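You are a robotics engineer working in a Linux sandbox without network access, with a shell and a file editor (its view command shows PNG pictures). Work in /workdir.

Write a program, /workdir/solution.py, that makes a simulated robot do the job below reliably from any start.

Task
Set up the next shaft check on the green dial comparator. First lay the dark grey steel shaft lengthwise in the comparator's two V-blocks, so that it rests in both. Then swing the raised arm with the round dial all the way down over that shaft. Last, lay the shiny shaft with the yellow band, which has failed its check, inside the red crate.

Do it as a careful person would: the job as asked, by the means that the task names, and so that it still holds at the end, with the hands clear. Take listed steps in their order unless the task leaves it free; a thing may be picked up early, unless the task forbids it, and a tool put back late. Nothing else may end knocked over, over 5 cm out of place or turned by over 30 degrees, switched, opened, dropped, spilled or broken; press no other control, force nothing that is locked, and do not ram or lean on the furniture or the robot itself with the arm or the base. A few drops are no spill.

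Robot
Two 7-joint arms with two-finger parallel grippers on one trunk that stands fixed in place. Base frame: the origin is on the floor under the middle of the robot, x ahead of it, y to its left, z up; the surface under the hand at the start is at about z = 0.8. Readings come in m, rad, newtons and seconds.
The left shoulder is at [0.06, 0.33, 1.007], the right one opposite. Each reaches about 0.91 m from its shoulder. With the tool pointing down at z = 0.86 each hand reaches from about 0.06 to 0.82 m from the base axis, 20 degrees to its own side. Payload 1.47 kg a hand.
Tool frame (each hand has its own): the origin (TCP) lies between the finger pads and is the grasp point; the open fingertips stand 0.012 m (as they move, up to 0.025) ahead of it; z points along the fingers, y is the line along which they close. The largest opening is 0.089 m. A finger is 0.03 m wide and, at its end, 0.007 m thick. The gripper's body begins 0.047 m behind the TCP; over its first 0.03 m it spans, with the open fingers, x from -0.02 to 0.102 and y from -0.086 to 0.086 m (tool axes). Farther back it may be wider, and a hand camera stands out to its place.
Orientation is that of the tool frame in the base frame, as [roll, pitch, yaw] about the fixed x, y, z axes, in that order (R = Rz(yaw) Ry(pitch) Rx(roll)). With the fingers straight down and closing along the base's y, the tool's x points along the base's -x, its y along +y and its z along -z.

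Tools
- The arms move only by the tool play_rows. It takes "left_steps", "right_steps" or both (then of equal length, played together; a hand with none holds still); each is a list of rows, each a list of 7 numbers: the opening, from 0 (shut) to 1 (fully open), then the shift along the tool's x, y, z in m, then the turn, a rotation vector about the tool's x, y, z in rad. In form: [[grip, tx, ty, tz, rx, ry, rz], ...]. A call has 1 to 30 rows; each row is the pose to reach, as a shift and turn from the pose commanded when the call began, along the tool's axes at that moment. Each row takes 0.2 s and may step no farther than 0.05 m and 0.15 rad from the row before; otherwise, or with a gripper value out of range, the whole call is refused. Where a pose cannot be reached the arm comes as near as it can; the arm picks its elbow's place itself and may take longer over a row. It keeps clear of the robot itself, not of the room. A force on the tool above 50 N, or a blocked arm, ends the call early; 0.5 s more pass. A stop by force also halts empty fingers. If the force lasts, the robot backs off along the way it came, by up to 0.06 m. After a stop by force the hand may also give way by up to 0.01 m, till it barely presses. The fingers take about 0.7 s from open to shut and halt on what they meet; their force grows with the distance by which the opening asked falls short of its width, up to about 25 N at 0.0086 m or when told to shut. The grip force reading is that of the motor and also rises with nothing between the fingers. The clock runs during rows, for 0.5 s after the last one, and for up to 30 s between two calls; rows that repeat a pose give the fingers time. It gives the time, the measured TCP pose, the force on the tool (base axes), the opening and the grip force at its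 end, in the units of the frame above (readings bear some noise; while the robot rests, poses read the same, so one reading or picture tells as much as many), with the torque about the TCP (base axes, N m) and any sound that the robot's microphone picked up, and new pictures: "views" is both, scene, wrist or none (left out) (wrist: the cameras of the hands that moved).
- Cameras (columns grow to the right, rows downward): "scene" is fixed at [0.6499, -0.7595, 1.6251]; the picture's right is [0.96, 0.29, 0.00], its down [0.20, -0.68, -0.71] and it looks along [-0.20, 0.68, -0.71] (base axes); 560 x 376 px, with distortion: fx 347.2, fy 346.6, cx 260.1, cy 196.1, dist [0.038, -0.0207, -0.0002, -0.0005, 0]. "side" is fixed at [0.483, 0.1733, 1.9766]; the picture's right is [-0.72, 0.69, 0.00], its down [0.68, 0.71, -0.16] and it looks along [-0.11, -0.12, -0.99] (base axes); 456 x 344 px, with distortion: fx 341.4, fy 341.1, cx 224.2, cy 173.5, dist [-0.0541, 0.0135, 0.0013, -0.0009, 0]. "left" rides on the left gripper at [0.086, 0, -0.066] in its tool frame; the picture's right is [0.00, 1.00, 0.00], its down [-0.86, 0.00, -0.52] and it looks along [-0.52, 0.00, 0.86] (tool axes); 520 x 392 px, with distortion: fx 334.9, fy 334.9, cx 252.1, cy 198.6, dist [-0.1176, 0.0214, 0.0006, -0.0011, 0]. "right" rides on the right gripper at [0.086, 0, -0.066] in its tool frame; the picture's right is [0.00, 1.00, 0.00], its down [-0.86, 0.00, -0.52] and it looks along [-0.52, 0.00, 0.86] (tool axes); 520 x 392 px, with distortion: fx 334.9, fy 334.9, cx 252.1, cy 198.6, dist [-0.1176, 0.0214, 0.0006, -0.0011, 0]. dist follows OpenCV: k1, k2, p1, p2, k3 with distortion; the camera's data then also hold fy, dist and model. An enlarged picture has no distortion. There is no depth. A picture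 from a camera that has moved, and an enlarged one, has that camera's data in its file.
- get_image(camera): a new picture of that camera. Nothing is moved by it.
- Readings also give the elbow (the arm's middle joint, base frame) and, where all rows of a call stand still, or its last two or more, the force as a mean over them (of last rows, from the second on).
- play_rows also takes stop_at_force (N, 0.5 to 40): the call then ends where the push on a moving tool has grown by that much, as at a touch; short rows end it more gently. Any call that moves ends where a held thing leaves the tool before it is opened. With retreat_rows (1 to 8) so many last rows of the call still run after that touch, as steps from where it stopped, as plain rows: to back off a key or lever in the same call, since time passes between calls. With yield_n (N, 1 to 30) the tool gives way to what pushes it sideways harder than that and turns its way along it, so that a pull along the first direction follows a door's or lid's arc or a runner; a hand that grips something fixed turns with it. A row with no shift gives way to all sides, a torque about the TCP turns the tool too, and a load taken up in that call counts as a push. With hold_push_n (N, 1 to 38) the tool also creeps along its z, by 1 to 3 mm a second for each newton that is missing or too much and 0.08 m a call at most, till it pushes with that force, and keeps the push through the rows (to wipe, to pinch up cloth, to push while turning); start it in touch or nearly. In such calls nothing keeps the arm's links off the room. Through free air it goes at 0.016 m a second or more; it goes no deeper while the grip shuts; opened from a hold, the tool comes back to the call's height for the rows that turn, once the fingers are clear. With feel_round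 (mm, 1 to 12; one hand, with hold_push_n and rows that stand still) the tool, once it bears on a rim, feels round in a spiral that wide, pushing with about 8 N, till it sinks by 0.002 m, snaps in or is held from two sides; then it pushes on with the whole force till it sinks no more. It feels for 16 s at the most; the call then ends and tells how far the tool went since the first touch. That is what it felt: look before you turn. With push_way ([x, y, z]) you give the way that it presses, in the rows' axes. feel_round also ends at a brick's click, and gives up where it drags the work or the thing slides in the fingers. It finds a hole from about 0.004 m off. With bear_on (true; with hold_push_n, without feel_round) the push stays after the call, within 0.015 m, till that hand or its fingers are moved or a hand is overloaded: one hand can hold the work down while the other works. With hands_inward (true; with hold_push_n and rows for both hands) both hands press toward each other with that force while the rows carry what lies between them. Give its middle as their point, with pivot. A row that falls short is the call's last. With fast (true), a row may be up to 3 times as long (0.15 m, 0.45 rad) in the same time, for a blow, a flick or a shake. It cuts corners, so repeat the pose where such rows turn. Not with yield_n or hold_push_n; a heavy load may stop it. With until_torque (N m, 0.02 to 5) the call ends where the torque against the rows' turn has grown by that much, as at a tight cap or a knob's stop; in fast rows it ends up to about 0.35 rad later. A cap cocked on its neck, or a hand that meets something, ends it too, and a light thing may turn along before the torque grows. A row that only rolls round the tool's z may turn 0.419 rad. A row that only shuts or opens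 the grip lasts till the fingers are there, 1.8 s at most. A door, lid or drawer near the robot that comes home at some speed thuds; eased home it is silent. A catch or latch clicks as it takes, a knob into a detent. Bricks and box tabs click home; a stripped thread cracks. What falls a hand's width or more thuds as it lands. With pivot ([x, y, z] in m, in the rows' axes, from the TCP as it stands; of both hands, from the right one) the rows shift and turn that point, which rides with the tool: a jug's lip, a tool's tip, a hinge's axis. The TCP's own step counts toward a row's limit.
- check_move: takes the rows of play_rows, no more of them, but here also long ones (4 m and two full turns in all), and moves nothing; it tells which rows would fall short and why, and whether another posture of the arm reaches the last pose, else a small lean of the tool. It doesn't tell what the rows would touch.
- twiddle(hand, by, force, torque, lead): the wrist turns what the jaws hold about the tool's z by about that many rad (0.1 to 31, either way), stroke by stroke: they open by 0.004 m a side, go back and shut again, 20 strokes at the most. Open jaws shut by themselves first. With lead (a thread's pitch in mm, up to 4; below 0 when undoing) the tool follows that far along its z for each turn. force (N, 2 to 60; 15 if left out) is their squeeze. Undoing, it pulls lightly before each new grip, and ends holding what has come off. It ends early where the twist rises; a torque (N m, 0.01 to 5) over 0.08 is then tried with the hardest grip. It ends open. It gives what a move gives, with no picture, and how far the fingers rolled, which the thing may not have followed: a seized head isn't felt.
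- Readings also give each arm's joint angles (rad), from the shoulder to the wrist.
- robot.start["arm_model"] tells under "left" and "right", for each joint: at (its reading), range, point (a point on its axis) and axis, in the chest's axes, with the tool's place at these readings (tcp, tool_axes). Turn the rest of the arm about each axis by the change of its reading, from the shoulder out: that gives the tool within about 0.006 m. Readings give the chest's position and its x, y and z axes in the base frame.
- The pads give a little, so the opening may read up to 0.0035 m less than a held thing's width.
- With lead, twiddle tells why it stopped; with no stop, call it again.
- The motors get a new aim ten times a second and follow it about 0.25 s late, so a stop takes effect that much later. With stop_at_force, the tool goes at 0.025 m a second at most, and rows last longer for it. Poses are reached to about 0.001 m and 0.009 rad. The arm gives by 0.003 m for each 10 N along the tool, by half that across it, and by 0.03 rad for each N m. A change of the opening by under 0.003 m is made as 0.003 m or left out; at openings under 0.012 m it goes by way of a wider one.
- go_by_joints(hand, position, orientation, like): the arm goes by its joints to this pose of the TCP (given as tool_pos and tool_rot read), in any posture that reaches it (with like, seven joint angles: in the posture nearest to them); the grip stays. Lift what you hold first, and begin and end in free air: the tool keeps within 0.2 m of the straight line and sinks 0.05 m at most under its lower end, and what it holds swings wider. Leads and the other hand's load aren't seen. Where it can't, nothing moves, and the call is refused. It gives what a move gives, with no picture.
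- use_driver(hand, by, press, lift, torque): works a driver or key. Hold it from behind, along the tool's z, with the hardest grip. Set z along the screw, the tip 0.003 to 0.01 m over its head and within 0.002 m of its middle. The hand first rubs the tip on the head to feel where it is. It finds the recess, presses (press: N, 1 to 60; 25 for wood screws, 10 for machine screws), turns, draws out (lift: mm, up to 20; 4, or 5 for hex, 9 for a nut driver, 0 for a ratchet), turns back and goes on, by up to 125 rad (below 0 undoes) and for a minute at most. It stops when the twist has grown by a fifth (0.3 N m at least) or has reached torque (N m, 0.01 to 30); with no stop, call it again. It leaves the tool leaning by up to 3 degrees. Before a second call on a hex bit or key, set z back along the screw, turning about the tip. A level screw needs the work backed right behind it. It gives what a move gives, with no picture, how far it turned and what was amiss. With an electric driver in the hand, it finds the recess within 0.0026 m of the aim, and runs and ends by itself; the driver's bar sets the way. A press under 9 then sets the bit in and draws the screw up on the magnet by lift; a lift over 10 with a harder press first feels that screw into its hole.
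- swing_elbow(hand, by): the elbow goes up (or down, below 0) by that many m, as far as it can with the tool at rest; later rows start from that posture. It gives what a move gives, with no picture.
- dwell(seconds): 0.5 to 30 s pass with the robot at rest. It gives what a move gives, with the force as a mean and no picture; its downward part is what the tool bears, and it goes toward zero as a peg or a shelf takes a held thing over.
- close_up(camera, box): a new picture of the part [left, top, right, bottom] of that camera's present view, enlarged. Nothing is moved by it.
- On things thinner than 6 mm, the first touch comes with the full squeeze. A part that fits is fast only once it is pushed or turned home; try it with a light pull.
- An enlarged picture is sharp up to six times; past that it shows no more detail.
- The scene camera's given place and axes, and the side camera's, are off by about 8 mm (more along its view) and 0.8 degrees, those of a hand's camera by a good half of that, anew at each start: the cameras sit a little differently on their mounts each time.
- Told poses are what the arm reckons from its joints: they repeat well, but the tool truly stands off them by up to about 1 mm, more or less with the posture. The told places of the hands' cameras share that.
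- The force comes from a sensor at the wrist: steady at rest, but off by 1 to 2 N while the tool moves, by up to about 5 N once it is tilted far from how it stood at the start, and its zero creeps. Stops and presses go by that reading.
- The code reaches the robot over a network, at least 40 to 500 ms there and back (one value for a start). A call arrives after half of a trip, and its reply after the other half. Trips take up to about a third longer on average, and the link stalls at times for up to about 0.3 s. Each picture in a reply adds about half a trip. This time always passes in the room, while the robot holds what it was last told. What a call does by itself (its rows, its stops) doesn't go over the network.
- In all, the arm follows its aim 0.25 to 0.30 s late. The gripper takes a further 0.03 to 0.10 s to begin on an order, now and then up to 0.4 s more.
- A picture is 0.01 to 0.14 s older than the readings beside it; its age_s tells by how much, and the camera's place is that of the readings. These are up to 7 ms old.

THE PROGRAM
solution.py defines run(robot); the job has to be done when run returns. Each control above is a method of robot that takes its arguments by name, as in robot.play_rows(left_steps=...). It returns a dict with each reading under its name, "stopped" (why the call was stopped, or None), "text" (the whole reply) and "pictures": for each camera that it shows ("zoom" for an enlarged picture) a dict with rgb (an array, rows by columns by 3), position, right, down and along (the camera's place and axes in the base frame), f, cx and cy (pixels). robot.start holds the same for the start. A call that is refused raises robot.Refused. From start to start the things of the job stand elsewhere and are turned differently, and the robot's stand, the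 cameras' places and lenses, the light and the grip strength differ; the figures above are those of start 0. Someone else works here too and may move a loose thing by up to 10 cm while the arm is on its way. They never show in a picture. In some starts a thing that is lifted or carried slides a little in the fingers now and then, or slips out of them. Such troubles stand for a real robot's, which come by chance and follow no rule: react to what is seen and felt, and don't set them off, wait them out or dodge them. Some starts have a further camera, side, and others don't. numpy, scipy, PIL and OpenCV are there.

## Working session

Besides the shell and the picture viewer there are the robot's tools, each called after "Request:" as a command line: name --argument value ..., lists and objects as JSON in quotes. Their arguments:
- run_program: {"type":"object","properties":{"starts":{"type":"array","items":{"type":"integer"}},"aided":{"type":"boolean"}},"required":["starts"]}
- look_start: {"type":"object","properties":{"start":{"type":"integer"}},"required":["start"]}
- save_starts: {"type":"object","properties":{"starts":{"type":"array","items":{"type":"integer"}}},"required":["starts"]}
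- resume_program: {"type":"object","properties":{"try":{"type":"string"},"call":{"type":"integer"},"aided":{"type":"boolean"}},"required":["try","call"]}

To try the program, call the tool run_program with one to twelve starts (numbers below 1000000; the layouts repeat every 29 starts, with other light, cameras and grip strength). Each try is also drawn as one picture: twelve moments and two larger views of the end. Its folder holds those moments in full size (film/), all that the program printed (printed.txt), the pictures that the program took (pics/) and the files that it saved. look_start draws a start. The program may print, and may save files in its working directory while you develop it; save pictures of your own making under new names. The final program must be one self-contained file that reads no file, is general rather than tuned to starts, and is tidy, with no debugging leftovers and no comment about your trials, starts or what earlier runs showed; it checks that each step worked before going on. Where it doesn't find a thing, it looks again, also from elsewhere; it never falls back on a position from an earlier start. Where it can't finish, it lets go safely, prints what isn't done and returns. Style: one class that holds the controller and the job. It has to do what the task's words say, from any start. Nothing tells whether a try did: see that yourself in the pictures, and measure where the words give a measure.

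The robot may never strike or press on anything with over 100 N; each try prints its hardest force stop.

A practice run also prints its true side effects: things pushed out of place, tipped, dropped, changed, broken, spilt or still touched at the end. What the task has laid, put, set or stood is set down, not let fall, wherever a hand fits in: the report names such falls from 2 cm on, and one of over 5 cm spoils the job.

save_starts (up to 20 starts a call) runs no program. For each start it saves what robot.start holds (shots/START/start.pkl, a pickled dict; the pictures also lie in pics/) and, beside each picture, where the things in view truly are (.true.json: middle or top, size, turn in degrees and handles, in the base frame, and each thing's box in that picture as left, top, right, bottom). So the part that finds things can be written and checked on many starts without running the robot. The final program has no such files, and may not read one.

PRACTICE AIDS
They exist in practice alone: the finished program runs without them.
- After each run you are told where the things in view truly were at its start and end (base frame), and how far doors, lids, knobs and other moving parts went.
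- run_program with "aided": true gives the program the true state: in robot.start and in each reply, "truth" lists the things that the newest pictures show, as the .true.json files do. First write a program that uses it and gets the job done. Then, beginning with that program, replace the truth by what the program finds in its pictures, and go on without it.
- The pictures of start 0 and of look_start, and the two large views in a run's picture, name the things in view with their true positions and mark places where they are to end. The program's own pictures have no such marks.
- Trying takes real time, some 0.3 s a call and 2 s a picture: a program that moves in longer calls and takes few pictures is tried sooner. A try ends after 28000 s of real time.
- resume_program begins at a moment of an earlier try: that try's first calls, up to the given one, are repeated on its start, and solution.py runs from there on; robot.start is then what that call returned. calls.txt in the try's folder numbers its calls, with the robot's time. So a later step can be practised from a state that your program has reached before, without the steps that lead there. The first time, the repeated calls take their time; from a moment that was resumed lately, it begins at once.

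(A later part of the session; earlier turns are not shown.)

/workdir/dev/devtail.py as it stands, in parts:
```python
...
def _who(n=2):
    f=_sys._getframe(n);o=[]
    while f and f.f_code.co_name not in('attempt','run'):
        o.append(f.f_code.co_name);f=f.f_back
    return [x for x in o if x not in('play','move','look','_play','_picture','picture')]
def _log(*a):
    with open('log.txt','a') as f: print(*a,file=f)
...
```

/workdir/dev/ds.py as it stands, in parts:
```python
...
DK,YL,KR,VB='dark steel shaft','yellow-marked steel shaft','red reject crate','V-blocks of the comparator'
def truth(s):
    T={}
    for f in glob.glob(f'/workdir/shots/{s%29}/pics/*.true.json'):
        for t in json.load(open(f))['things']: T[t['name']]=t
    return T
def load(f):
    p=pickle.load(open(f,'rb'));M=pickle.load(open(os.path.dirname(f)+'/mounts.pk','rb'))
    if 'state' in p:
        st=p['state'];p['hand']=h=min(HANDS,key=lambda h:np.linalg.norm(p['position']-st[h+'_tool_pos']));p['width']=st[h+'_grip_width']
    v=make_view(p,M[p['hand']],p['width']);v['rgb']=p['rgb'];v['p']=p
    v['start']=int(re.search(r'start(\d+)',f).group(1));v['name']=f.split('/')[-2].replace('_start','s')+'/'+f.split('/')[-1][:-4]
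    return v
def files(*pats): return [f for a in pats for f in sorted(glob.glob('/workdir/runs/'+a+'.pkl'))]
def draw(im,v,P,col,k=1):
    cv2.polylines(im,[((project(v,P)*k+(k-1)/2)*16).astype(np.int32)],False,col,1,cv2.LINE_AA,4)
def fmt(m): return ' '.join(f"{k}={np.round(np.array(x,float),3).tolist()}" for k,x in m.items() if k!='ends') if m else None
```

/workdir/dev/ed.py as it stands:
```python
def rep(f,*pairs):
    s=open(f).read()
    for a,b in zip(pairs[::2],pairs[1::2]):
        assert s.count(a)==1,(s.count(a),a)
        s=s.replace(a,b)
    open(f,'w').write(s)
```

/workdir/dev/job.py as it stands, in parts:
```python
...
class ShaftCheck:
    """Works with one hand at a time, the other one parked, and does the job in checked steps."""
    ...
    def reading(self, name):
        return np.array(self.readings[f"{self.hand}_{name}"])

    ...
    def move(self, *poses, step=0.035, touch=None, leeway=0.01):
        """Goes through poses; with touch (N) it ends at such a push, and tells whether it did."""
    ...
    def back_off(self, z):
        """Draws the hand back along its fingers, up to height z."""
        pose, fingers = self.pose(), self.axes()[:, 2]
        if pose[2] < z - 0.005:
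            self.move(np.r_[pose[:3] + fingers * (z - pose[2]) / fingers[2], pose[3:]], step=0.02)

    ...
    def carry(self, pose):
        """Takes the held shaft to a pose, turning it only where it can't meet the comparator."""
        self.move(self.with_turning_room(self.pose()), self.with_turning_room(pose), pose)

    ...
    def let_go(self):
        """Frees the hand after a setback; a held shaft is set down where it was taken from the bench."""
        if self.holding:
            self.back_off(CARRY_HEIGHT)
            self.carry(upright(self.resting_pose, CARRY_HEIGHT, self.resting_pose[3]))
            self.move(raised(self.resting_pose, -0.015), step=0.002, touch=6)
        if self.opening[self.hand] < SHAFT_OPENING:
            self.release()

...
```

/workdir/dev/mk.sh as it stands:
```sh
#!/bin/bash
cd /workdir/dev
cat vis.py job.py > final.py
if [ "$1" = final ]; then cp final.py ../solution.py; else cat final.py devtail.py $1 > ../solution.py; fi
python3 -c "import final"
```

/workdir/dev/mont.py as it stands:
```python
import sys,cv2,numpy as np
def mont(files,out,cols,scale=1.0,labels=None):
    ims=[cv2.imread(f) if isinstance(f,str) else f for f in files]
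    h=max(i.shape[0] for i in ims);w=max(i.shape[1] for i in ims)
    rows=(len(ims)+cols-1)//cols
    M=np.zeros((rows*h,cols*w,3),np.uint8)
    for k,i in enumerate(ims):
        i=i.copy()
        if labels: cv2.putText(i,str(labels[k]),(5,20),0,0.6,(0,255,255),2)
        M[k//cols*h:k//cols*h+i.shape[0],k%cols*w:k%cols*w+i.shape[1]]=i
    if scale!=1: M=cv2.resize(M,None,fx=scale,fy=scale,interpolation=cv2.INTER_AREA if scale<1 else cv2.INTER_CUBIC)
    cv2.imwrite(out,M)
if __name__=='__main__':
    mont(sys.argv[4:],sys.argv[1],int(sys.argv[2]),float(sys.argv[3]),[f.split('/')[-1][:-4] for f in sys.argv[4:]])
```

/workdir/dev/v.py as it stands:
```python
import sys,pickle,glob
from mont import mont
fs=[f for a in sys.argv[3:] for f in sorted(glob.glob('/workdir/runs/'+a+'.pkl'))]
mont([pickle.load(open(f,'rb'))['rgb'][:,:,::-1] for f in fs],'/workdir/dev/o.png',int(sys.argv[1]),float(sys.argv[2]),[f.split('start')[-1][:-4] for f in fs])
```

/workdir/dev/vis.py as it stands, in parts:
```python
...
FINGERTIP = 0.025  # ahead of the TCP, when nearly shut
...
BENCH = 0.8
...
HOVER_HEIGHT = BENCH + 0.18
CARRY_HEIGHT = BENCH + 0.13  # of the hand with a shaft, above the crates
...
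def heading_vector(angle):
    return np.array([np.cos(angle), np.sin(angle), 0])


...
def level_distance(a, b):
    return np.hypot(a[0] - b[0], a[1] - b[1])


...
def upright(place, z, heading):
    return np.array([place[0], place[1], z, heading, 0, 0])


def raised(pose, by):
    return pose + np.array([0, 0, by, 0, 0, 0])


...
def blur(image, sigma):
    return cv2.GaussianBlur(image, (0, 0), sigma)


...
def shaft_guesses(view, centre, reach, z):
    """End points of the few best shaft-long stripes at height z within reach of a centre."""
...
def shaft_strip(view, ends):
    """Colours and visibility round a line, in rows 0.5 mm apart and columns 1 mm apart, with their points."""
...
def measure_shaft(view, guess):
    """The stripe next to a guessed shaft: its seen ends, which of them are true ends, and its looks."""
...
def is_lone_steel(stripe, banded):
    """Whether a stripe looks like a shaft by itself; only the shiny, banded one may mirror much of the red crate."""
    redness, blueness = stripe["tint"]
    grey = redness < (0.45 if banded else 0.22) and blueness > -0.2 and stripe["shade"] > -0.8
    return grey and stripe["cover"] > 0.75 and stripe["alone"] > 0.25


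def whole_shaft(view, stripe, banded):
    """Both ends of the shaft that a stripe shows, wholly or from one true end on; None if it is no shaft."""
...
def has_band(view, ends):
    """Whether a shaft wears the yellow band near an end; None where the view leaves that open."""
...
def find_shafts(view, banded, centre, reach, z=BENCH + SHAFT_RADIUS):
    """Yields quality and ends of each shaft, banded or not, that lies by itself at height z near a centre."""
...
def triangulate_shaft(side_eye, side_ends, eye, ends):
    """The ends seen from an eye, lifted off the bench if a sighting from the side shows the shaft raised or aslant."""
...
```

```bash
cd /workdir/dev && cat > e3.py <<'E'
from ed import rep
rep('job.py','''        if self.holding:
            self.back_off(CARRY_HEIGHT)
            self.carry(upright(self.resting_pose, CARRY_HEIGHT, self.resting_pose[3]))
            self.move(raised(self.resting_pose, -0.015), step=0.002, touch=6)
''','''        if self.holding and self.resting_pose is not None:
            above, self.resting_pose = upright(self.resting_pose, HOVER_HEIGHT, self.resting_pose[3]), None
            self.back_off(HOVER_HEIGHT)
            self.carry(above)
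        if self.holding:
            pose = self.pose()
            self.move(upright(pose, BENCH + FINGERTIP - 0.01, pose[3]), step=0.002, touch=6, leeway=np.inf)
''','''a held shaft is set down where it was taken from the bench."""''','''a held shaft is set down where it came from, or else where it is."""''')
E
python3 e3.py; cat > x2.py <<'E'

# ---- development only: self-made mishaps, to exercise the recovery code
SCEN=__SCEN__
_p1,_h1,_s1=ShaftCheck.play,ShaftCheck.home_in,ShaftCheck.search
def _take(s,kind,pred=lambda e:True):
    for e in s.scen:
        if e[0]==kind and pred(e): s.scen.remove(e);_log('MISHAP',e);return e
def _play2(s,steps,**o):
    w=[x for x in _who() if x!='_play2']
    e=s.holding and _take(s,'drop',lambda e:'<'.join(w).startswith(e[2]) and any(e[1] in x for x in w))
    if e:
        k=int(len(steps)*e[3]);rows=[[0 if i<k else .3,*map(float,steps[min(i,len(steps)-1)])] for i in range(k+2)]
        s.readings.update(s.robot.play_rows(**{s.hand+'_steps':rows}))
        return _p1(s,[np.zeros(6)])
    return _p1(s,steps,**o)
def _home(s,ends,banded):
    g=_h1(s,ends,banded);e=_take(s,'grasp',lambda e:e[1]==banded)
    if e: g[:3]+=e[2]*heading_vector(g[3])+e[3]*heading_vector(g[3]+np.pi/2)
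    return g
def _search(s,name,*a):
    r=_s1(s,name,*a);e=_take(s,'stale',lambda e:e[1] in name)
    if e: r=r.copy();r[...,:2]+=e[2:4]
    return r
_q1=ShaftCheck.picture
def _picture2(s):
    r=s.robot.get_image(camera=s.hand);p=r['pictures'][s.hand];s.n=getattr(s,'n',0)+1;w=[x for x in _who() if x[0]!='_'];tag=w[0] if w[0]!='hover' else w[1]
    name=f"{s.n:02d}_{tag.replace('_','')}";T=r.get('truth');T=T['things'] if isinstance(T,dict) else T
    _pk.dump(dict(p,hand=s.hand,width=float(s.reading('grip_width')),pose=s.pose(),comparator=s.comparator,truth=T),open(name+'.pkl','wb'))
    _log('  PIC',name,*[f"{t['name'][0]}{t['centre']}/{t['yaw']}/{t.get('tilt')}" for t in T or [] if 'steel shaft' in t['name']],'M',s.reading('moment').tolist())
    return p
ShaftCheck.play,ShaftCheck.home_in,ShaftCheck.search,ShaftCheck.picture=_play2,_home,_search,_picture2
def run(robot):
    s=ShaftCheck(robot);T=robot.start['truth'];T=T['things'] if isinstance(T,dict) else T
    d=[t for t in T if t['name']=='dark steel shaft'][0]['centre']
    s.scen=list(SCEN[min(SCEN,key=lambda k:level_distance(k,d))])
    try: s.run()
    finally: _pk.dump(s.mounts,open('mounts.pk','wb'))
E
cat > scen.py <<'E'
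from ds import *
import subprocess
def make(S):
    d={tuple(truth(k)[DK]['centre'][:2]):v for k,v in S.items()}
    open('x2g.py','w').write(open('x2.py').read().replace('__SCEN__',repr(d)));subprocess.run(['./mk.sh','x2g.py']);print(list(S))
E
python3 -c "
from scen import make
make({2:[('drop','seat','back_off',.6),('drop','reject','carry<carry_to',.5)],
 22:[('drop','seat','carry',.6),('drop','reject','carry<reject',.0)],
 5:[('drop','seat','approach<seat',.55),('drop','reject','carry<reject',.99)],
 21:[('grasp',False,.06,0),('grasp',True,.04,0)],
 28:[('stale','shaft',-.07,.07),('stale','crate',.06,.08),('stale','shaft',.07,-.07)],
 3:[('grasp',False,0,.04),('drop','seat','approach<seat',.8),('drop','reject','carry<reject',.5)]})"
```

```text
[2, 22, 5, 21, 28, 3]
```

Request:
run_program --starts '[2,22,5,21,28,3]' --aided true

```text
start 2: the program ran to its end; ended at 288 s after 122 calls; force stops 0; side effects: none; picture: runs/014_start2/film.png
truly, at the start (base frame, m): dark steel shaft middle [0.411, -0.179, 0.805], turned -96.0 degrees; V-blocks of the comparator top [0.575, -0.13, 0.852], turned -90.0 degrees; dial arm middle [0.666, -0.134, 0.976], turned to 75.0 degrees (shut 0.0, open 100.0); yellow-marked steel shaft middle [0.293, -0.154, 0.805], turned 109.0 degrees; red reject crate top [0.345, 0.34, 0.814], turned 117.0 degrees; dial plunger middle [0.613, -0.13, 0.975], slid to -0.0 (shut 0.0, open 0.008); 8 mm GO ring gauge middle [0.535, 0.065, 0.805], turned -103.0 degrees; 10 mm GO ring gauge middle [0.535, 0.145, 0.805], turned -78.0 degrees; reject crate middle [0.345, 0.34, 0.837], turned 117.0 degrees; lid of the gauge case middle [0.679, 0.1, 0.824], turned to -0.0 degrees (shut 0.0, open 105.0)
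truly, at the end (base frame, m): dark steel shaft middle [0.575, -0.134, 0.857], turned 90.0 degrees; V-blocks of the comparator top [0.575, -0.13, 0.852], turned -90.0 degrees; dial arm middle [0.588, -0.134, 0.925], turned to -0.0 degrees (shut 0.0, open 100.0); yellow-marked steel shaft middle [0.346, 0.336, 0.819], turned 92.0 degrees; red reject crate top [0.345, 0.34, 0.814], turned 117.0 degrees; reject crate middle [0.345, 0.34, 0.837], turned 117.0 degrees
truly, parts that move: dial arm turns from 0 (shut) to 100 (open) degrees: 75 at the start, 0 to 75 on the way, -0 at the end; dial plunger slides from 0 (shut) to 8 (open) mm: -0 at the start, -0 to 2.5 on the way, 2.5 at the end; lid of the gauge case turns from 0 (shut) to 105 (open) degrees: -0 at the start, -0 to -0 on the way, -0 at the end; dial needle turns from 0 (shut) to 576 (open) degrees: -0.1 at the start, -0.1 to 180.4 on the way, 180.4 at the end; sliding jaw of the caliper slides from 0 (shut) to 130 (open) mm: 20 at the start, 20 to 20 on the way, 20 at the end; left bench drawer slides from 0 (shut) to 340 (open) mm: 0 at the start, 0 to 0 on the way, 0 at the end
Setback: the shaft slipped out of the fingers.
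Setback: the shaft slipped out of the fingers.
All three steps are done.

start 22: the program ran to its end; ended at 291 s after 128 calls; force stops 0; side effects: none; picture: runs/014_start22/film.png
truly, at the start (base frame, m): dark steel shaft middle [0.401, -0.215, 0.805], turned -89.0 degrees; V-blocks of the comparator top [0.575, -0.13, 0.852], turned -90.0 degrees; dial arm middle [0.666, -0.134, 0.976], turned to 75.0 degrees (shut 0.0, open 100.0); yellow-marked steel shaft middle [0.347, -0.223, 0.805], turned -96.0 degrees; red reject crate top [0.36, 0.2, 0.814], turned -90.0 degrees; dial plunger middle [0.613, -0.13, 0.975], slid to -0.0 (shut 0.0, open 0.008); reject crate middle [0.36, 0.2, 0.837], turned -90.0 degrees; 8 mm GO ring gauge middle [0.535, 0.065, 0.805], turned -103.0 degrees; 10 mm GO ring gauge middle [0.535, 0.145, 0.805], turned -78.0 degrees
truly, at the end (base frame, m): dark steel shaft middle [0.575, -0.131, 0.857], turned -90.0 degrees; V-blocks of the comparator top [0.575, -0.13, 0.852], turned -90.0 degrees; dial arm middle [0.588, -0.134, 0.925], turned to -0.0 degrees (shut 0.0, open 100.0); yellow-marked steel shaft middle [0.361, 0.194, 0.819], turned 115.0 degrees; red reject crate top [0.36, 0.2, 0.814], turned -90.0 degrees
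truly, parts that move: dial arm turns from 0 (shut) to 100 (open) degrees: 75 at the start, -0 to 75 on the way, -0 at the end; dial plunger slides from 0 (shut) to 8 (open) mm: -0 at the start, -0 to 2.5 on the way, 2.5 at the end; dial needle turns from 0 (shut) to 576 (open) degrees: -0.1 at the start, -0.1 to 180.4 on the way, 180.4 at the end; sliding jaw of the caliper slides from 0 (shut) to 130 (open) mm: 20 at the start, 20 to 20 on the way, 20 at the end; lid of the gauge case turns from 0 (shut) to 105 (open) degrees: -0 at the start, -0 to -0 on the way, -0 at the end; right bench drawer slides from 0 (shut) to 340 (open) mm: 0 at the start, 0 to 0 on the way, 0 at the end
Setback: the shaft slipped out of the fingers.
Setback: the shaft slipped out of the fingers.
All three steps are done.

start 5: the program ran to its end; ended at 995 s after 335 calls; force stops 0; side effects: none; picture: runs/014_start5/film.png
truly, at the start (base frame, m): dark steel shaft middle [0.477, -0.154, 0.805], turned 60.0 degrees; V-blocks of the comparator top [0.625, -0.13, 0.852], turned -90.0 degrees; dial arm middle [0.716, -0.134, 0.976], turned to 75.0 degrees (shut 0.0, open 100.0); yellow-marked steel shaft middle [0.381, -0.125, 0.805], turned -95.0 degrees; red reject crate top [0.421, 0.424, 0.814], turned -103.0 degrees; dial plunger middle [0.663, -0.13, 0.975], slid to -0.0 (shut 0.0, open 0.008); 8 mm GO ring gauge middle [0.585, 0.065, 0.805], turned -103.0 degrees; 10 mm GO ring gauge middle [0.585, 0.145, 0.805], turned -78.0 degrees
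truly, at the end (base frame, m): dark steel shaft middle [0.59, -0.133, 0.836], turned 90.0 degrees; V-blocks of the comparator top [0.625, -0.13, 0.852], turned -90.0 degrees; dial arm middle [0.716, -0.134, 0.976], turned to 75.0 degrees (shut 0.0, open 100.0); yellow-marked steel shaft middle [0.381, -0.125, 0.805], turned -95.0 degrees; red reject crate top [0.421, 0.424, 0.814], turned -103.0 degrees; reject crate middle [0.421, 0.424, 0.837], turned -103.0 degrees
truly, parts that move: dial arm turns from 0 (shut) to 100 (open) degrees: 75 at the start, 75 to 75 on the way, 75 at the end; dial plunger slides from 0 (shut) to 8 (open) mm: -0 at the start, -0 to -0 on the way, -0 at the end; sliding jaw of the caliper slides from 0 (shut) to 130 (open) mm: 20 at the start, 20 to 20 on the way, 20 at the end; lid of the gauge case turns from 0 (shut) to 105 (open) degrees: -0 at the start, -0 to -0 on the way, -0 at the end; dial needle turns from 0 (shut) to 576 (open) degrees: -0.1 at the start, -0.1 to -0.1 on the way, -0.1 at the end
Setback: the shaft slipped out of the fingers.
Setback: the shaft is nowhere to be seen.
Setback: the shaft is nowhere to be seen.
Setback: the shaft is nowhere to be seen.
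Setback: the shaft is nowhere to be seen.
Setback: the shaft is nowhere to be seen.
Setback: the shaft is nowhere to be seen.
Setback: the shaft is nowhere to be seen.
Not done: lay the dark shaft in the V-blocks; swing the dial arm down; lay the banded shaft in the red crate.

start 21: the program ran to its end; ended at 317 s after 111 calls; force stops 0; side effects: none; picture: runs/014_start21/film.png
truly, at the start (base frame, m): dark steel shaft middle [0.43, -0.185, 0.805], turned 105.0 degrees; V-blocks of the comparator top [0.575, -0.18, 0.852], turned -90.0 degrees; dial arm middle [0.666, -0.184, 0.976], turned to 75.0 degrees (shut 0.0, open 100.0); yellow-marked steel shaft middle [0.272, -0.282, 0.805], turned -65.0 degrees; red reject crate top [0.36, 0.15, 0.814], turned -90.0 degrees; dial plunger middle [0.613, -0.18, 0.975], slid to -0.0 (shut 0.0, open 0.008); reject crate middle [0.36, 0.15, 0.837], turned -90.0 degrees; dial needle middle [0.665, -0.18, 1.001], turned to -0.1 degrees (shut 0.0, open 576.0); 10 mm GO ring gauge middle [0.535, 0.095, 0.805], turned -78.0 degrees; 8 mm GO ring gauge middle [0.535, 0.015, 0.805], turned -103.0 degrees; lid of the gauge case middle [0.679, 0.05, 0.824], turned to -0.0 degrees (shut 0.0, open 105.0); wooden gauge case middle [0.68, 0.05, 0.81], turned -90.0 degrees; steel shaft middle [0.651, 0.244, 0.805], turned -180.0 degrees
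truly, at the end (base frame, m): dark steel shaft middle [0.575, -0.24, 0.857], turned -90.0 degrees; V-blocks of the comparator top [0.575, -0.18, 0.852], turned -90.0 degrees; dial arm middle [0.588, -0.184, 0.925], turned to -0.0 degrees (shut 0.0, open 100.0); yellow-marked steel shaft middle [0.359, 0.148, 0.819], turned -65.0 degrees; red reject crate top [0.36, 0.15, 0.814], turned -90.0 degrees
truly, parts that move: dial arm turns from 0 (shut) to 100 (open) degrees: 75 at the start, -0 to 75 on the way, -0 at the end; dial plunger slides from 0 (shut) to 8 (open) mm: -0 at the start, -0 to 1.9 on the way, 1.9 at the end; dial needle turns from 0 (shut) to 576 (open) degrees: -0.1 at the start, -0.1 to 136.6 on the way, 136.6 at the end; lid of the gauge case turns from 0 (shut) to 105 (open) degrees: -0 at the start, -0 to -0 on the way, -0 at the end; sliding jaw of the caliper slides from 0 (shut) to 130 (open) mm: 20 at the start, 20 to 20 on the way, 20 at the end
Setback: the hand met something on its way.
All three steps are done.

start 28: the program ran to its end; ended at 210 s after 86 calls; force stops 0; side effects: none; picture: runs/014_start28/film.png
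truly, at the start (base frame, m): dark steel shaft middle [0.467, -0.341, 0.805], turned 49.0 degrees; V-blocks of the comparator top [0.625, -0.18, 0.852], turned -90.0 degrees; dial arm middle [0.716, -0.184, 0.976], turned to 75.0 degrees (shut 0.0, open 100.0); yellow-marked steel shaft middle [0.333, -0.129, 0.805], turned 50.0 degrees; red reject crate top [0.396, 0.188, 0.814], turned 100.0 degrees; dial plunger middle [0.663, -0.18, 0.975], slid to -0.0 (shut 0.0, open 0.008); reject crate middle [0.396, 0.188, 0.837], turned 100.0 degrees; 8 mm GO ring gauge middle [0.585, 0.015, 0.805], turned -103.0 degrees; 10 mm GO ring gauge middle [0.585, 0.095, 0.805], turned -78.0 degrees
truly, at the end (base frame, m): dark steel shaft middle [0.625, -0.18, 0.857], turned 90.0 degrees; V-blocks of the comparator top [0.625, -0.18, 0.852], turned -90.0 degrees; dial arm middle [0.638, -0.184, 0.925], turned to -0.0 degrees (shut 0.0, open 100.0); yellow-marked steel shaft middle [0.397, 0.184, 0.819], turned 124.0 degrees; red reject crate top [0.396, 0.188, 0.814], turned 100.0 degrees
truly, parts that move: dial arm turns from 0 (shut) to 100 (open) degrees: 75 at the start, -0 to 75 on the way, -0 at the end; dial plunger slides from 0 (shut) to 8 (open) mm: -0 at the start, -0 to 2.5 on the way, 2.5 at the end; sliding jaw of the caliper slides from 0 (shut) to 130 (open) mm: 20 at the start, 20 to 20 on the way, 20 at the end; lid of the gauge case turns from 0 (shut) to 105 (open) degrees: -0 at the start, -0 to -0 on the way, -0 at the end; dial needle turns from 0 (shut) to 576 (open) degrees: -0.1 at the start, -0.1 to 180.4 on the way, 180.4 at the end
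All three steps are done.

start 3: the program ran to its end; ended at 683 s after 289 calls; force stops 0; side effects: shaft was dropped, not set down; yellow-marked steel shaft was let fall 7 cm into its place; picture: runs/014_start3/film.png
truly, at the start (base frame, m): dark steel shaft middle [0.506, -0.192, 0.805], turned -71.0 degrees; V-blocks of the comparator top [0.625, -0.13, 0.852], turned -90.0 degrees; dial arm middle [0.716, -0.134, 0.976], turned to 75.0 degrees (shut 0.0, open 100.0); yellow-marked steel shaft middle [0.403, -0.203, 0.805], turned -81.0 degrees; red reject crate top [0.391, 0.205, 0.814], turned -104.0 degrees; dial plunger middle [0.663, -0.13, 0.975], slid to -0.0 (shut 0.0, open 0.008); reject crate middle [0.391, 0.205, 0.837], turned -104.0 degrees; dial needle middle [0.715, -0.13, 1.001], turned to -0.1 degrees (shut 0.0, open 576.0); 8 mm GO ring gauge middle [0.585, 0.065, 0.805], turned -103.0 degrees; 10 mm GO ring gauge middle [0.585, 0.145, 0.805], turned -78.0 degrees
truly, at the end (base frame, m): dark steel shaft middle [0.625, -0.133, 0.857], turned -90.0 degrees; V-blocks of the comparator top [0.625, -0.13, 0.852], turned -90.0 degrees; dial arm middle [0.638, -0.134, 0.925], turned to -0.0 degrees (shut 0.0, open 100.0); yellow-marked steel shaft middle [0.403, 0.153, 0.852], turned 104.0 degrees; red reject crate top [0.391, 0.205, 0.814], turned -104.0 degrees
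truly, parts that move: dial arm turns from 0 (shut) to 100 (open) degrees: 75 at the start, -0 to 76.5 on the way, -0 at the end; dial plunger slides from 0 (shut) to 8 (open) mm: -0 at the start, -0 to 2.5 on the way, 2.5 at the end; dial needle turns from 0 (shut) to 576 (open) degrees: -0.1 at the start, -0.1 to 180.4 on the way, 180.4 at the end; sliding jaw of the caliper slides from 0 (shut) to 130 (open) mm: 20 at the start, 20 to 20 on the way, 20 at the end; lid of the gauge case turns from 0 (shut) to 105 (open) degrees: -0 at the start, -0 to -0 on the way, -0 at the end
Setback: the shaft isn't between the fingers.
Setback: the shaft slipped out of the fingers.
Setback: the shaft slipped out of the fingers.
Setback: the shaft isn't between the fingers.
Setback: the shaft isn't between the fingers.
Setback: the shaft isn't between the fingers.
Setback: the shaft isn't between the fingers.
Setback: the shaft isn't between the fingers.
Setback: the shaft isn't between the fingers.
Setback: the shaft isn't between the fingers.
Not done: lay the banded shaft in the red crate.
```

```bash
cd /workdir/dev && grep 'PIC\|FAIL\|MISHAP' ../runs/014_start3/log.txt | grep -v survey | cut -c1-150 | sed -n 8,26p;  grep 'pick_up' ../runs/014_start3/log.txt | cut -c1-120 | tail -3; grep 'PIC\|FAIL\|MISHAP\|TOUCH' ../runs/014_start21/log.txt | grep -v 'survey\|homein' | cut -c1-190; python3 v.py 3 .8 '014_start5/0[89]*' '014_start5/10*' '014_start3/2[789]*'
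```

```text
  PIC 12_homein d[0.506, -0.192, 0.805]/-71.0/0 y[0.403, -0.203, 0.805]/-81.0/0 M [-0.02, -0.04, 0.0]
  PIC 13_homein d[0.506, -0.192, 0.805]/-71.0/0 y[0.403, -0.203, 0.805]/-81.0/0 M [0.06, -0.03, 0.01]
  PIC 14_pickup d[0.506, -0.192, 0.805]/-71.0/0 y[0.403, -0.203, 0.805]/-81.0/0 M [0.02, -0.02, 0.0]
MISHAP ('drop', 'seat', 'approach<seat', 0.8)
  PIC 15_inspect d[0.625, -0.133, 0.857]/-90.0/4 y[0.403, -0.203, 0.805]/-81.0/0 M [-0.01, -0.05, -0.01]
  PIC 16_inspect d[0.625, -0.133, 0.857]/-90.0/4 y[0.403, -0.203, 0.805]/-81.0/0 M [-0.01, 0.02, 0.0]
  PIC 17_inspect d[0.625, -0.133, 0.857]/-90.0/4 y[0.403, -0.203, 0.805]/-81.0/0 M [0.0, -0.01, 0.0]
  PIC 24_homein d[0.625, -0.133, 0.857]/-90.0/4 y[0.403, -0.203, 0.805]/-81.0/0 M [0.05, -0.01, 0.01]
  PIC 25_homein d[0.625, -0.133, 0.857]/-90.0/4 y[0.403, -0.203, 0.805]/-81.0/0 M [0.03, -0.02, 0.0]
  PIC 26_pickup d[0.625, -0.133, 0.857]/-90.0/4 y[0.403, -0.203, 0.805]/-81.0/0 M [0.04, -0.06, 0.0]
  PIC 27_carrytocrate d[0.625, -0.133, 0.857]/-90.0/4 y[0.408, 0.107, 0.929]/101.0/1 s[0.701, 0.294, 0.805]/180.0/5 s[0.709, 0.304, 0.805]/180.0/18 s[
MISHAP ('drop', 'reject', 'carry<reject', 0.5)
  PIC 31_homein d[0.625, -0.133, 0.857]/-90.0/4 y[0.403, 0.153, 0.852]/104.0/36 M [0.1, 0.01, 0.0]
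  PIC 32_homein d[0.625, -0.133, 0.857]/-90.0/4 y[0.403, 0.153, 0.852]/104.0/36 s[0.701, 0.294, 0.805]/180.0/5 s[0.709, 0.304, 0.805]/180.0/18 s[0.697
  PIC 33_homein d[0.625, -0.133, 0.857]/-90.0/4 y[0.403, 0.153, 0.852]/104.0/36 M [0.02, 0.02, 0.0]
  PIC 34_homein d[0.625, -0.133, 0.857]/-90.0/4 y[0.403, 0.153, 0.852]/104.0/36 s[0.701, 0.294, 0.805]/180.0/5 s[0.709, 0.304, 0.805]/180.0/18 s[0.697
  PIC 35_pickup d[0.625, -0.133, 0.857]/-90.0/4 y[0.403, 0.153, 0.852]/104.0/36 s[0.701, 0.294, 0.805]/180.0/5 s[0.697, 0.325, 0.805]/180.0/29 s[0.709
FAIL the shaft isn't between the fingers
  PIC 51_homein d[0.625, -0.133, 0.857]/-90.0/4 y[0.403, 0.153, 0.852]/104.0/36 M [0.05, -0.06, -0.01]
670.3 _play2<pick_up<fetch l [0.4044, 0.1687, 0.9787] [106.0, 0.0, 1.0] q [-0.3, -0.4, 0.6, 2.3, 0.3, 1.2, -1.1] F [-0.2
675.3 _play2<approach<pick_up l [0.404, 0.1682, 0.8708] [106.0, -0.0, -0.0] q [-0.3, -0.2, 0.7, 2.5, 0.2, 0.8, -1.0] F [
677.1 _play2<approach<pick_up l [0.4052, 0.168, 0.8413] [106.0, -0.0, -0.0] q [-0.3, -0.1, 0.8, 2.5, 0.1, 0.7, -0.9] F [
  PIC 04_inspect d[0.43, -0.185, 0.805]/105.0/0 y[0.272, -0.282, 0.805]/-65.0/0 M [-0.01, -0.01, 0.0]
MISHAP ('grasp', False, 0.06, 0)
  PIC 07_pickup d[0.43, -0.185, 0.805]/105.0/0 y[0.272, -0.282, 0.805]/-65.0/0 M [-0.04, 0.01, 0.01]
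63.6 _play2<touch_down<pick_up r [0.4447, -0.2421, 0.8253] [-75.0, 0.0, 0.0] q [0.6, -0.0, -0.4, 2.5, -0.0, 0.6, -1.6] F [-0.4, -0.2, 0.6] w 0.0256 0.0 TOUCH
87.4 _play2<touch_down<lay_down r [0.5626, -0.1809, 0.874] [-269.0, 35.0, 0.0] q [-0.8, 0.2, 1.0, 2.3, -1.4, 0.3, 3.0] F [0.0, 0.0, 0.2] w 0.01 27.0 TOUCH
  PIC 08_inspect d[0.575, -0.24, 0.857]/-90.0/36 y[0.272, -0.282, 0.805]/-65.0/0 M [-0.01, 0.08, 0.0]
  PIC 09_inspect d[0.575, -0.24, 0.857]/-90.0/36 y[0.272, -0.282, 0.805]/-65.0/0 M [0.01, 0.01, 0.0]
111.2 _play2<lower_dial_arm r [0.5842, -0.2432, 0.9164] [-270.0, 42.0, -0.0] q [1.5, 0.2, -1.4, 2.5, -0.8, -0.1, 2.5] F [-0.9, -0.4, 0.4] w 0.0156 8.8 TOUCH
  PIC 10_inspect d[0.575, -0.24, 0.857]/-90.0/35 y[0.272, -0.282, 0.805]/-65.0/0 M [0.01, 0.05, 0.0]
MISHAP ('grasp', True, 0.04, 0)
  PIC 13_pickup d[0.575, -0.24, 0.857]/-90.0/35 y[0.272, -0.282, 0.805]/-65.0/0 M [-0.02, 0.0, 0.0]
156.8 _play2<touch_down<pick_up r [0.2544, -0.2456, 0.8253] [-245.0, 0.0, -0.0] q [-0.0, -0.9, 0.6, 3.1, 0.6, 0.9, 1.1] F [0.1, -0.2, 0.4] w 0.0264 0.4 TOUCH
  PIC 14_carrytocrate d[0.575, -0.24, 0.857]/-90.0/35 y[0.42, 0.023, 0.927]/-65.0/1 s[0.651, 0.244, 0.805]/-180.0/5 s[0.659, 0.254, 0.805]/-180.0/18 s[0.647, 0.275, 0.805]/180.0/29 r[0.662, 
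173.8 _play2<approach<touch_down r [0.359, 0.1488, 0.8567] [-245.0, 0.0, -0.0] q [-1.3, -0.7, 2.2, 1.8, 0.6, 1.0, 1.7] F [0.2, 0.9, 0.7] w 0.0092 26.7 TOUCH
FAIL the hand met something on its way
  PIC 23_pickup d[0.575, -0.24, 0.857]/-90.0/35 y[0.271, -0.283, 0.805]/-65.0/5 M [-0.01, 0.04, 0.01]
284.1 _play2<touch_down<pick_up r [0.2705, -0.2821, 0.8252] [-245.0, -0.0, 0.0] q [-0.1, -0.8, 0.5, 3.1, 0.4, 0.8, 1.1] F [0.3, 0.0, 0.4] w 0.0256 0.1 TOUCH
  PIC 24_carrytocrate d[0.575, -0.24, 0.857]/-90.0/35 y[0.403, 0.058, 0.93]/-65.0/5 s[0.651, 0.244, 0.805]/-180.0/5 s[0.659, 0.254, 0.805]/-180.0/18 s[0.647, 0.275, 0.805]/180.0/29 r[0.662, 
305.0 _play2<touch_down<lay_down r [0.3592, 0.1488, 0.8395] [-245.0, 0.0, 0.0] q [0.3, 0.7, 0.9, 1.8, -0.6, 1.0, 2.6] F [0.6, 0.4, -0.1] w 0.0092 27.1 TOUCH
  PIC 25_rejectbandedshaft d[0.575, -0.24, 0.857]/-90.0/35 y[0.359, 0.148, 0.819]/-65.0/6 s[0.651, 0.244, 0.805]/-180.0/5 s[0.659, 0.254, 0.805]/-180.0/18 s[0.647, 0.275, 0.805]/180.0/29 r[0
```

View /workdir/dev/o.png

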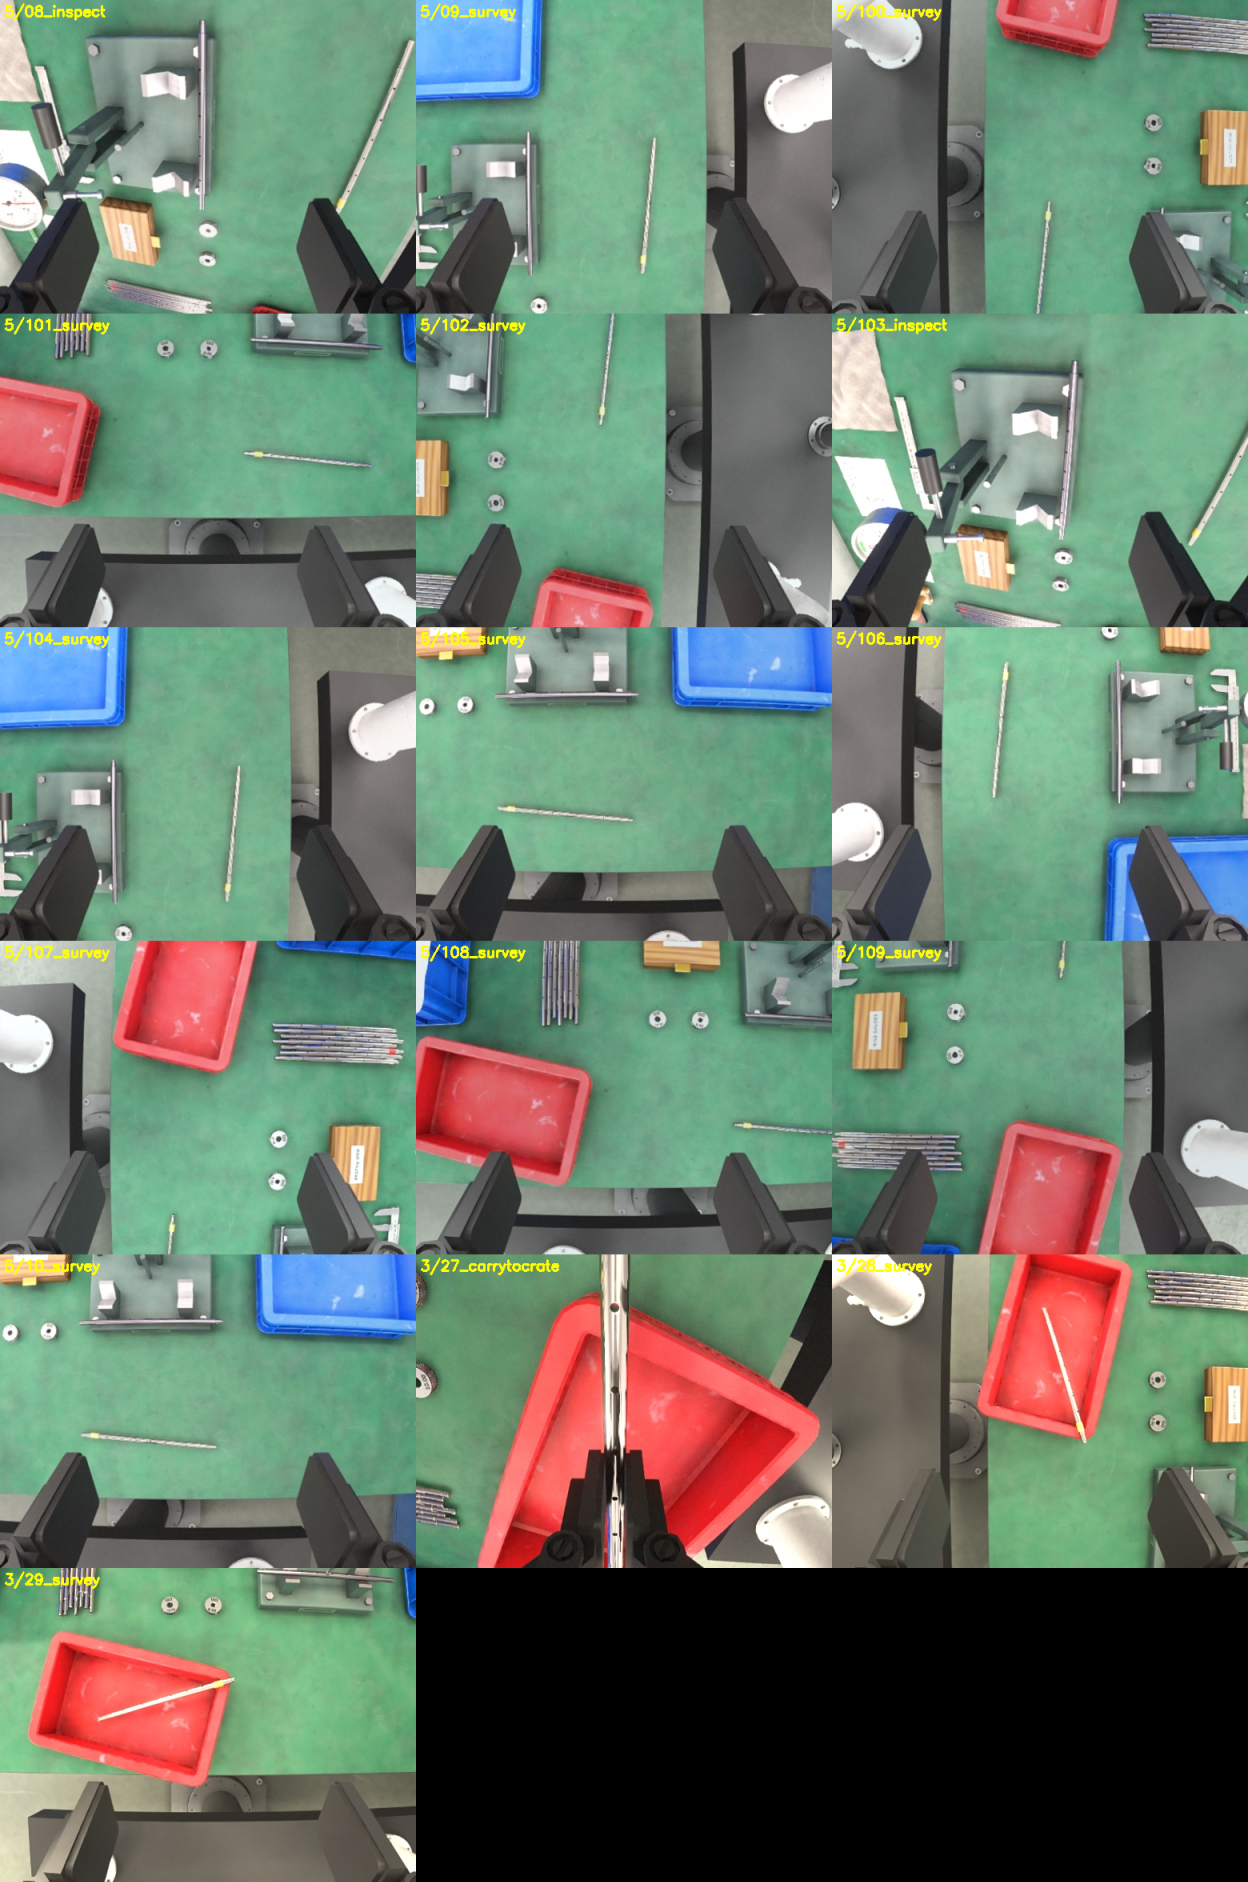

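```bash
cd /workdir/dev && cat > t16.py <<'E'
from ds import *
fs=files(*sys.argv[2:]);banded=sys.argv[1]=='y';ims=[]
for a,b in zip(fs[::2],fs[1::2]):
    vs=[load(a),load(b)];p=vs[1]['p']['pose'];c=p[:3]+.07*heading_vector(p[3])
    E=[max(find_shafts(v,banded,c,.14),key=lambda x:x[0],default=(0,None))[1] for v in vs]
    print(vs[0]['name'],[None if e is None else e[:,:2].round(3).tolist() for e in E],[t['centre'] for t in vs[1]['p']['truth'] if t['name']==(YL if banded else DK)])
    for v,e in zip(vs,E):
        im=v['rgb'][:,:,::-1].copy();ims.append(im)
        if e is not None: draw(im,v,np.linspace(*e,9),(255,0,0))
        else:
            for g in shaft_guesses(v,c,.14,.805)[:2]: print('   ',fmt(measure_shaft(v,g)))
    if E[0] is not None and E[1] is not None:
        se,eye=vs[0]['place'],vs[1]['place'];normal, rays = np.cross(*(E[0] - se)), E[1] - eye
        print('  cross',(eye + rays * ((se - eye) @ normal / (rays @ normal))[:, None]).round(3).tolist(),triangulate_shaft(se,E[0],eye,E[1]).mean(0))
mont(ims[:4],'o.png',4,.6)
E
python3 t16.py y '014_start3/3*homein' '014_start3/5*homein'; python3 t16.py y '014_start21/2*homein' | head
```

```text
014s3/31_homein [[[0.448, 0.054], [0.37, 0.292]], None] [[0.403, 0.153, 0.852]]
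    true_ends=[1.0, 1.0] length=0.192 cover=0.995 alone=0.995 tint=[-0.039, 0.047] shade=-0.009
    true_ends=[1.0, 1.0] length=0.065 cover=0.516 alone=1.0 tint=[0.552, 0.027] shade=0.222
014s3/33_homein [[[0.439, 0.046], [0.37, 0.287]], None] [[0.403, 0.153, 0.852]]
    true_ends=[0.0, 1.0] length=0.197 cover=0.999 alone=0.995 tint=[0.004, 0.035] shade=-0.022
    true_ends=[1.0, 1.0] length=0.107 cover=0.981 alone=1.0 tint=[0.145, 0.024] shade=-0.028
014s3/51_homein [[[0.455, 0.059], [0.371, 0.294]], None] [[0.403, 0.153, 0.852]]
    true_ends=[1.0, 1.0] length=0.18 cover=0.992 alone=1.0 tint=[-0.013, 0.052] shade=-0.022
    true_ends=[1.0, 1.0] length=0.102 cover=0.789 alone=1.0 tint=[0.565, 0.033] shade=0.134
014s3/53_homein [[[0.437, 0.046], [0.369, 0.287]], None] [[0.403, 0.153, 0.852]]
    true_ends=[0.0, 1.0] length=0.203 cover=0.998 alone=0.995 tint=[0.001, 0.026] shade=-0.024
    true_ends=[0.0, 1.0] length=0.074 cover=0.978 alone=1.0 tint=[-0.063, 0.016] shade=-0.003
014s21/21_homein [[[0.322, -0.394], [0.215, -0.168]], [[0.323, -0.396], [0.217, -0.17]]] [[0.271, -0.283, 0.805]]
  cross [[0.323, -0.396, 0.807], [0.219, -0.174, 0.809]] [ 0.27  -0.283  0.805]
```

```bash
cd /workdir/dev && cat > t17.py <<'E'
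from ds import *
from multiprocessing import Pool
def one(f):
    v=load(f);T=truth(v['start']);V=np.array(T[VB]['top']);o=[]
    for g in shaft_guesses(v,v['place'],.36,.805):
        m=measure_shaft(v,g)
        if not m or not is_lone_steel(dict(m,alone=1),False): continue
        e=whole_shaft(v,m,False)
        if e is None or has_band(v,e) is not False: continue
        colour,clear,_=shaft_strip(v,e);sm=cv2.blur(colour,(3,11));r=[]
        for thr in(-.08,-.11):
            c=((sm[...,0]<thr)|(sm[...,0]>.27))&clear
            r.append(min(c[rows,65:315].mean(1).max() for rows in([20,30],[70,80])))
        c=e.mean(0);true=level_distance(c,T[DK]['centre'])<.03
        o.append((v['name'],true,(c-V)[:2].round(2).tolist(),round(m['alone'],2),np.round(r,2).tolist(),round(m['cover'],2),round(m['length'],3),m['tint'].round(2).tolist()))
    return o
if __name__=='__main__':
    fs=files('009*/*survey','011*/*survey','013*/*survey','014_start5/[012]?_survey')
    R=sum(Pool(2).map(one,fs),[]);pickle.dump(R,open('t17.pk','wb'))
    print(len(fs),sum(r[1] for r in R),len(R))
    for r in sorted([r for r in R if not r[1]],key=lambda r:-r[4][0])[:28]: print(r[0],*[np.round(x,2).tolist() for x in r[2:]])
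E
time OMP_NUM_THREADS=1 OPENBLAS_NUM_THREADS=1 python3 t17.py
```

```text
239 74 94
014s5/10_survey [-0.02, 0.0] 0.16 [1.0, 0.76] 0.800000011920929 0.27 [0.0, 0.02]
014s5/15_survey [-0.02, -0.02] 0.1 [1.0, 0.84] 0.8199999928474426 0.25 [0.0, 0.02]
014s5/16_survey [-0.02, -0.01] 0.15 [1.0, 0.78] 0.8100000023841858 0.27 [0.0, 0.02]
014s5/28_survey [-0.02, -0.01] 0.11 [1.0, 0.92] 0.8700000047683716 0.26 [0.01, 0.02]
014s5/29_survey [-0.02, -0.01] 0.15 [1.0, 0.8] 0.8100000023841858 0.27 [-0.0, 0.02]
014s5/19_survey [-0.02, -0.02] 0.14 [0.97, 0.83] 0.8899999856948853 0.27 [0.03, 0.04]
013s469500/11_survey [0.07, 0.48] 0.05 [0.54, 0.28] 0.8500000238418579 0.18 [0.01, 0.16]
009s109/28_survey [0.21, 0.05] 0.0 [0.16, 0.16] 0.9200000166893005 0.19 [-0.01, -0.03]
009s109/10_survey [0.05, 0.48] 0.0 [0.15, 0.14] 0.8500000238418579 0.16 [-0.24, 0.47]
009s109/10_survey [0.07, 0.46] 0.05 [0.12, 0.12] 0.8799999952316284 0.19 [-0.16, 0.43]
009s109/49_survey [0.21, 0.06] 0.0 [0.12, 0.12] 0.9300000071525574 0.19 [-0.0, -0.03]
009s109/100_survey [0.08, 0.48] 0.05 [0.08, 0.06] 0.75 0.21 [-0.1, 0.35]
011s127/01_survey [0.23, -0.08] 0.0 [0.06, 0.06] 0.7900000214576721 0.19 [-0.02, -0.06]
011s120/03_survey [0.23, -0.03] 0.0 [0.05, 0.05] 0.9800000190734863 0.15 [0.04, -0.07]
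011s127/01_survey [0.23, -0.04] 0.0 [0.01, 0.01] 0.8799999952316284 0.21 [-0.01, -0.06]
011s127/10_survey [0.23, -0.04] 0.0 [0.01, 0.01] 0.8799999952316284 0.21 [-0.05, -0.05]
009s109/93_survey [0.21, 0.06] 0.0 [0.0, 0.0] 0.9300000071525574 0.19 [-0.01, -0.03]
009s96/01_survey [0.24, -0.04] 0.0 [0.0, 0.0] 0.800000011920929 0.24 [0.03, -0.06]
011s142/01_survey [0.24, -0.04] 0.0 [0.0, 0.0] 0.8100000023841858 0.24 [0.01, -0.06]
014s5/11_survey [0.24, -0.04] 0.0 [0.0, 0.0] 0.7900000214576721 0.24 [-0.0, -0.07]
real	5m57.003s
user	11m5.477s
sys	0m35.395s
```

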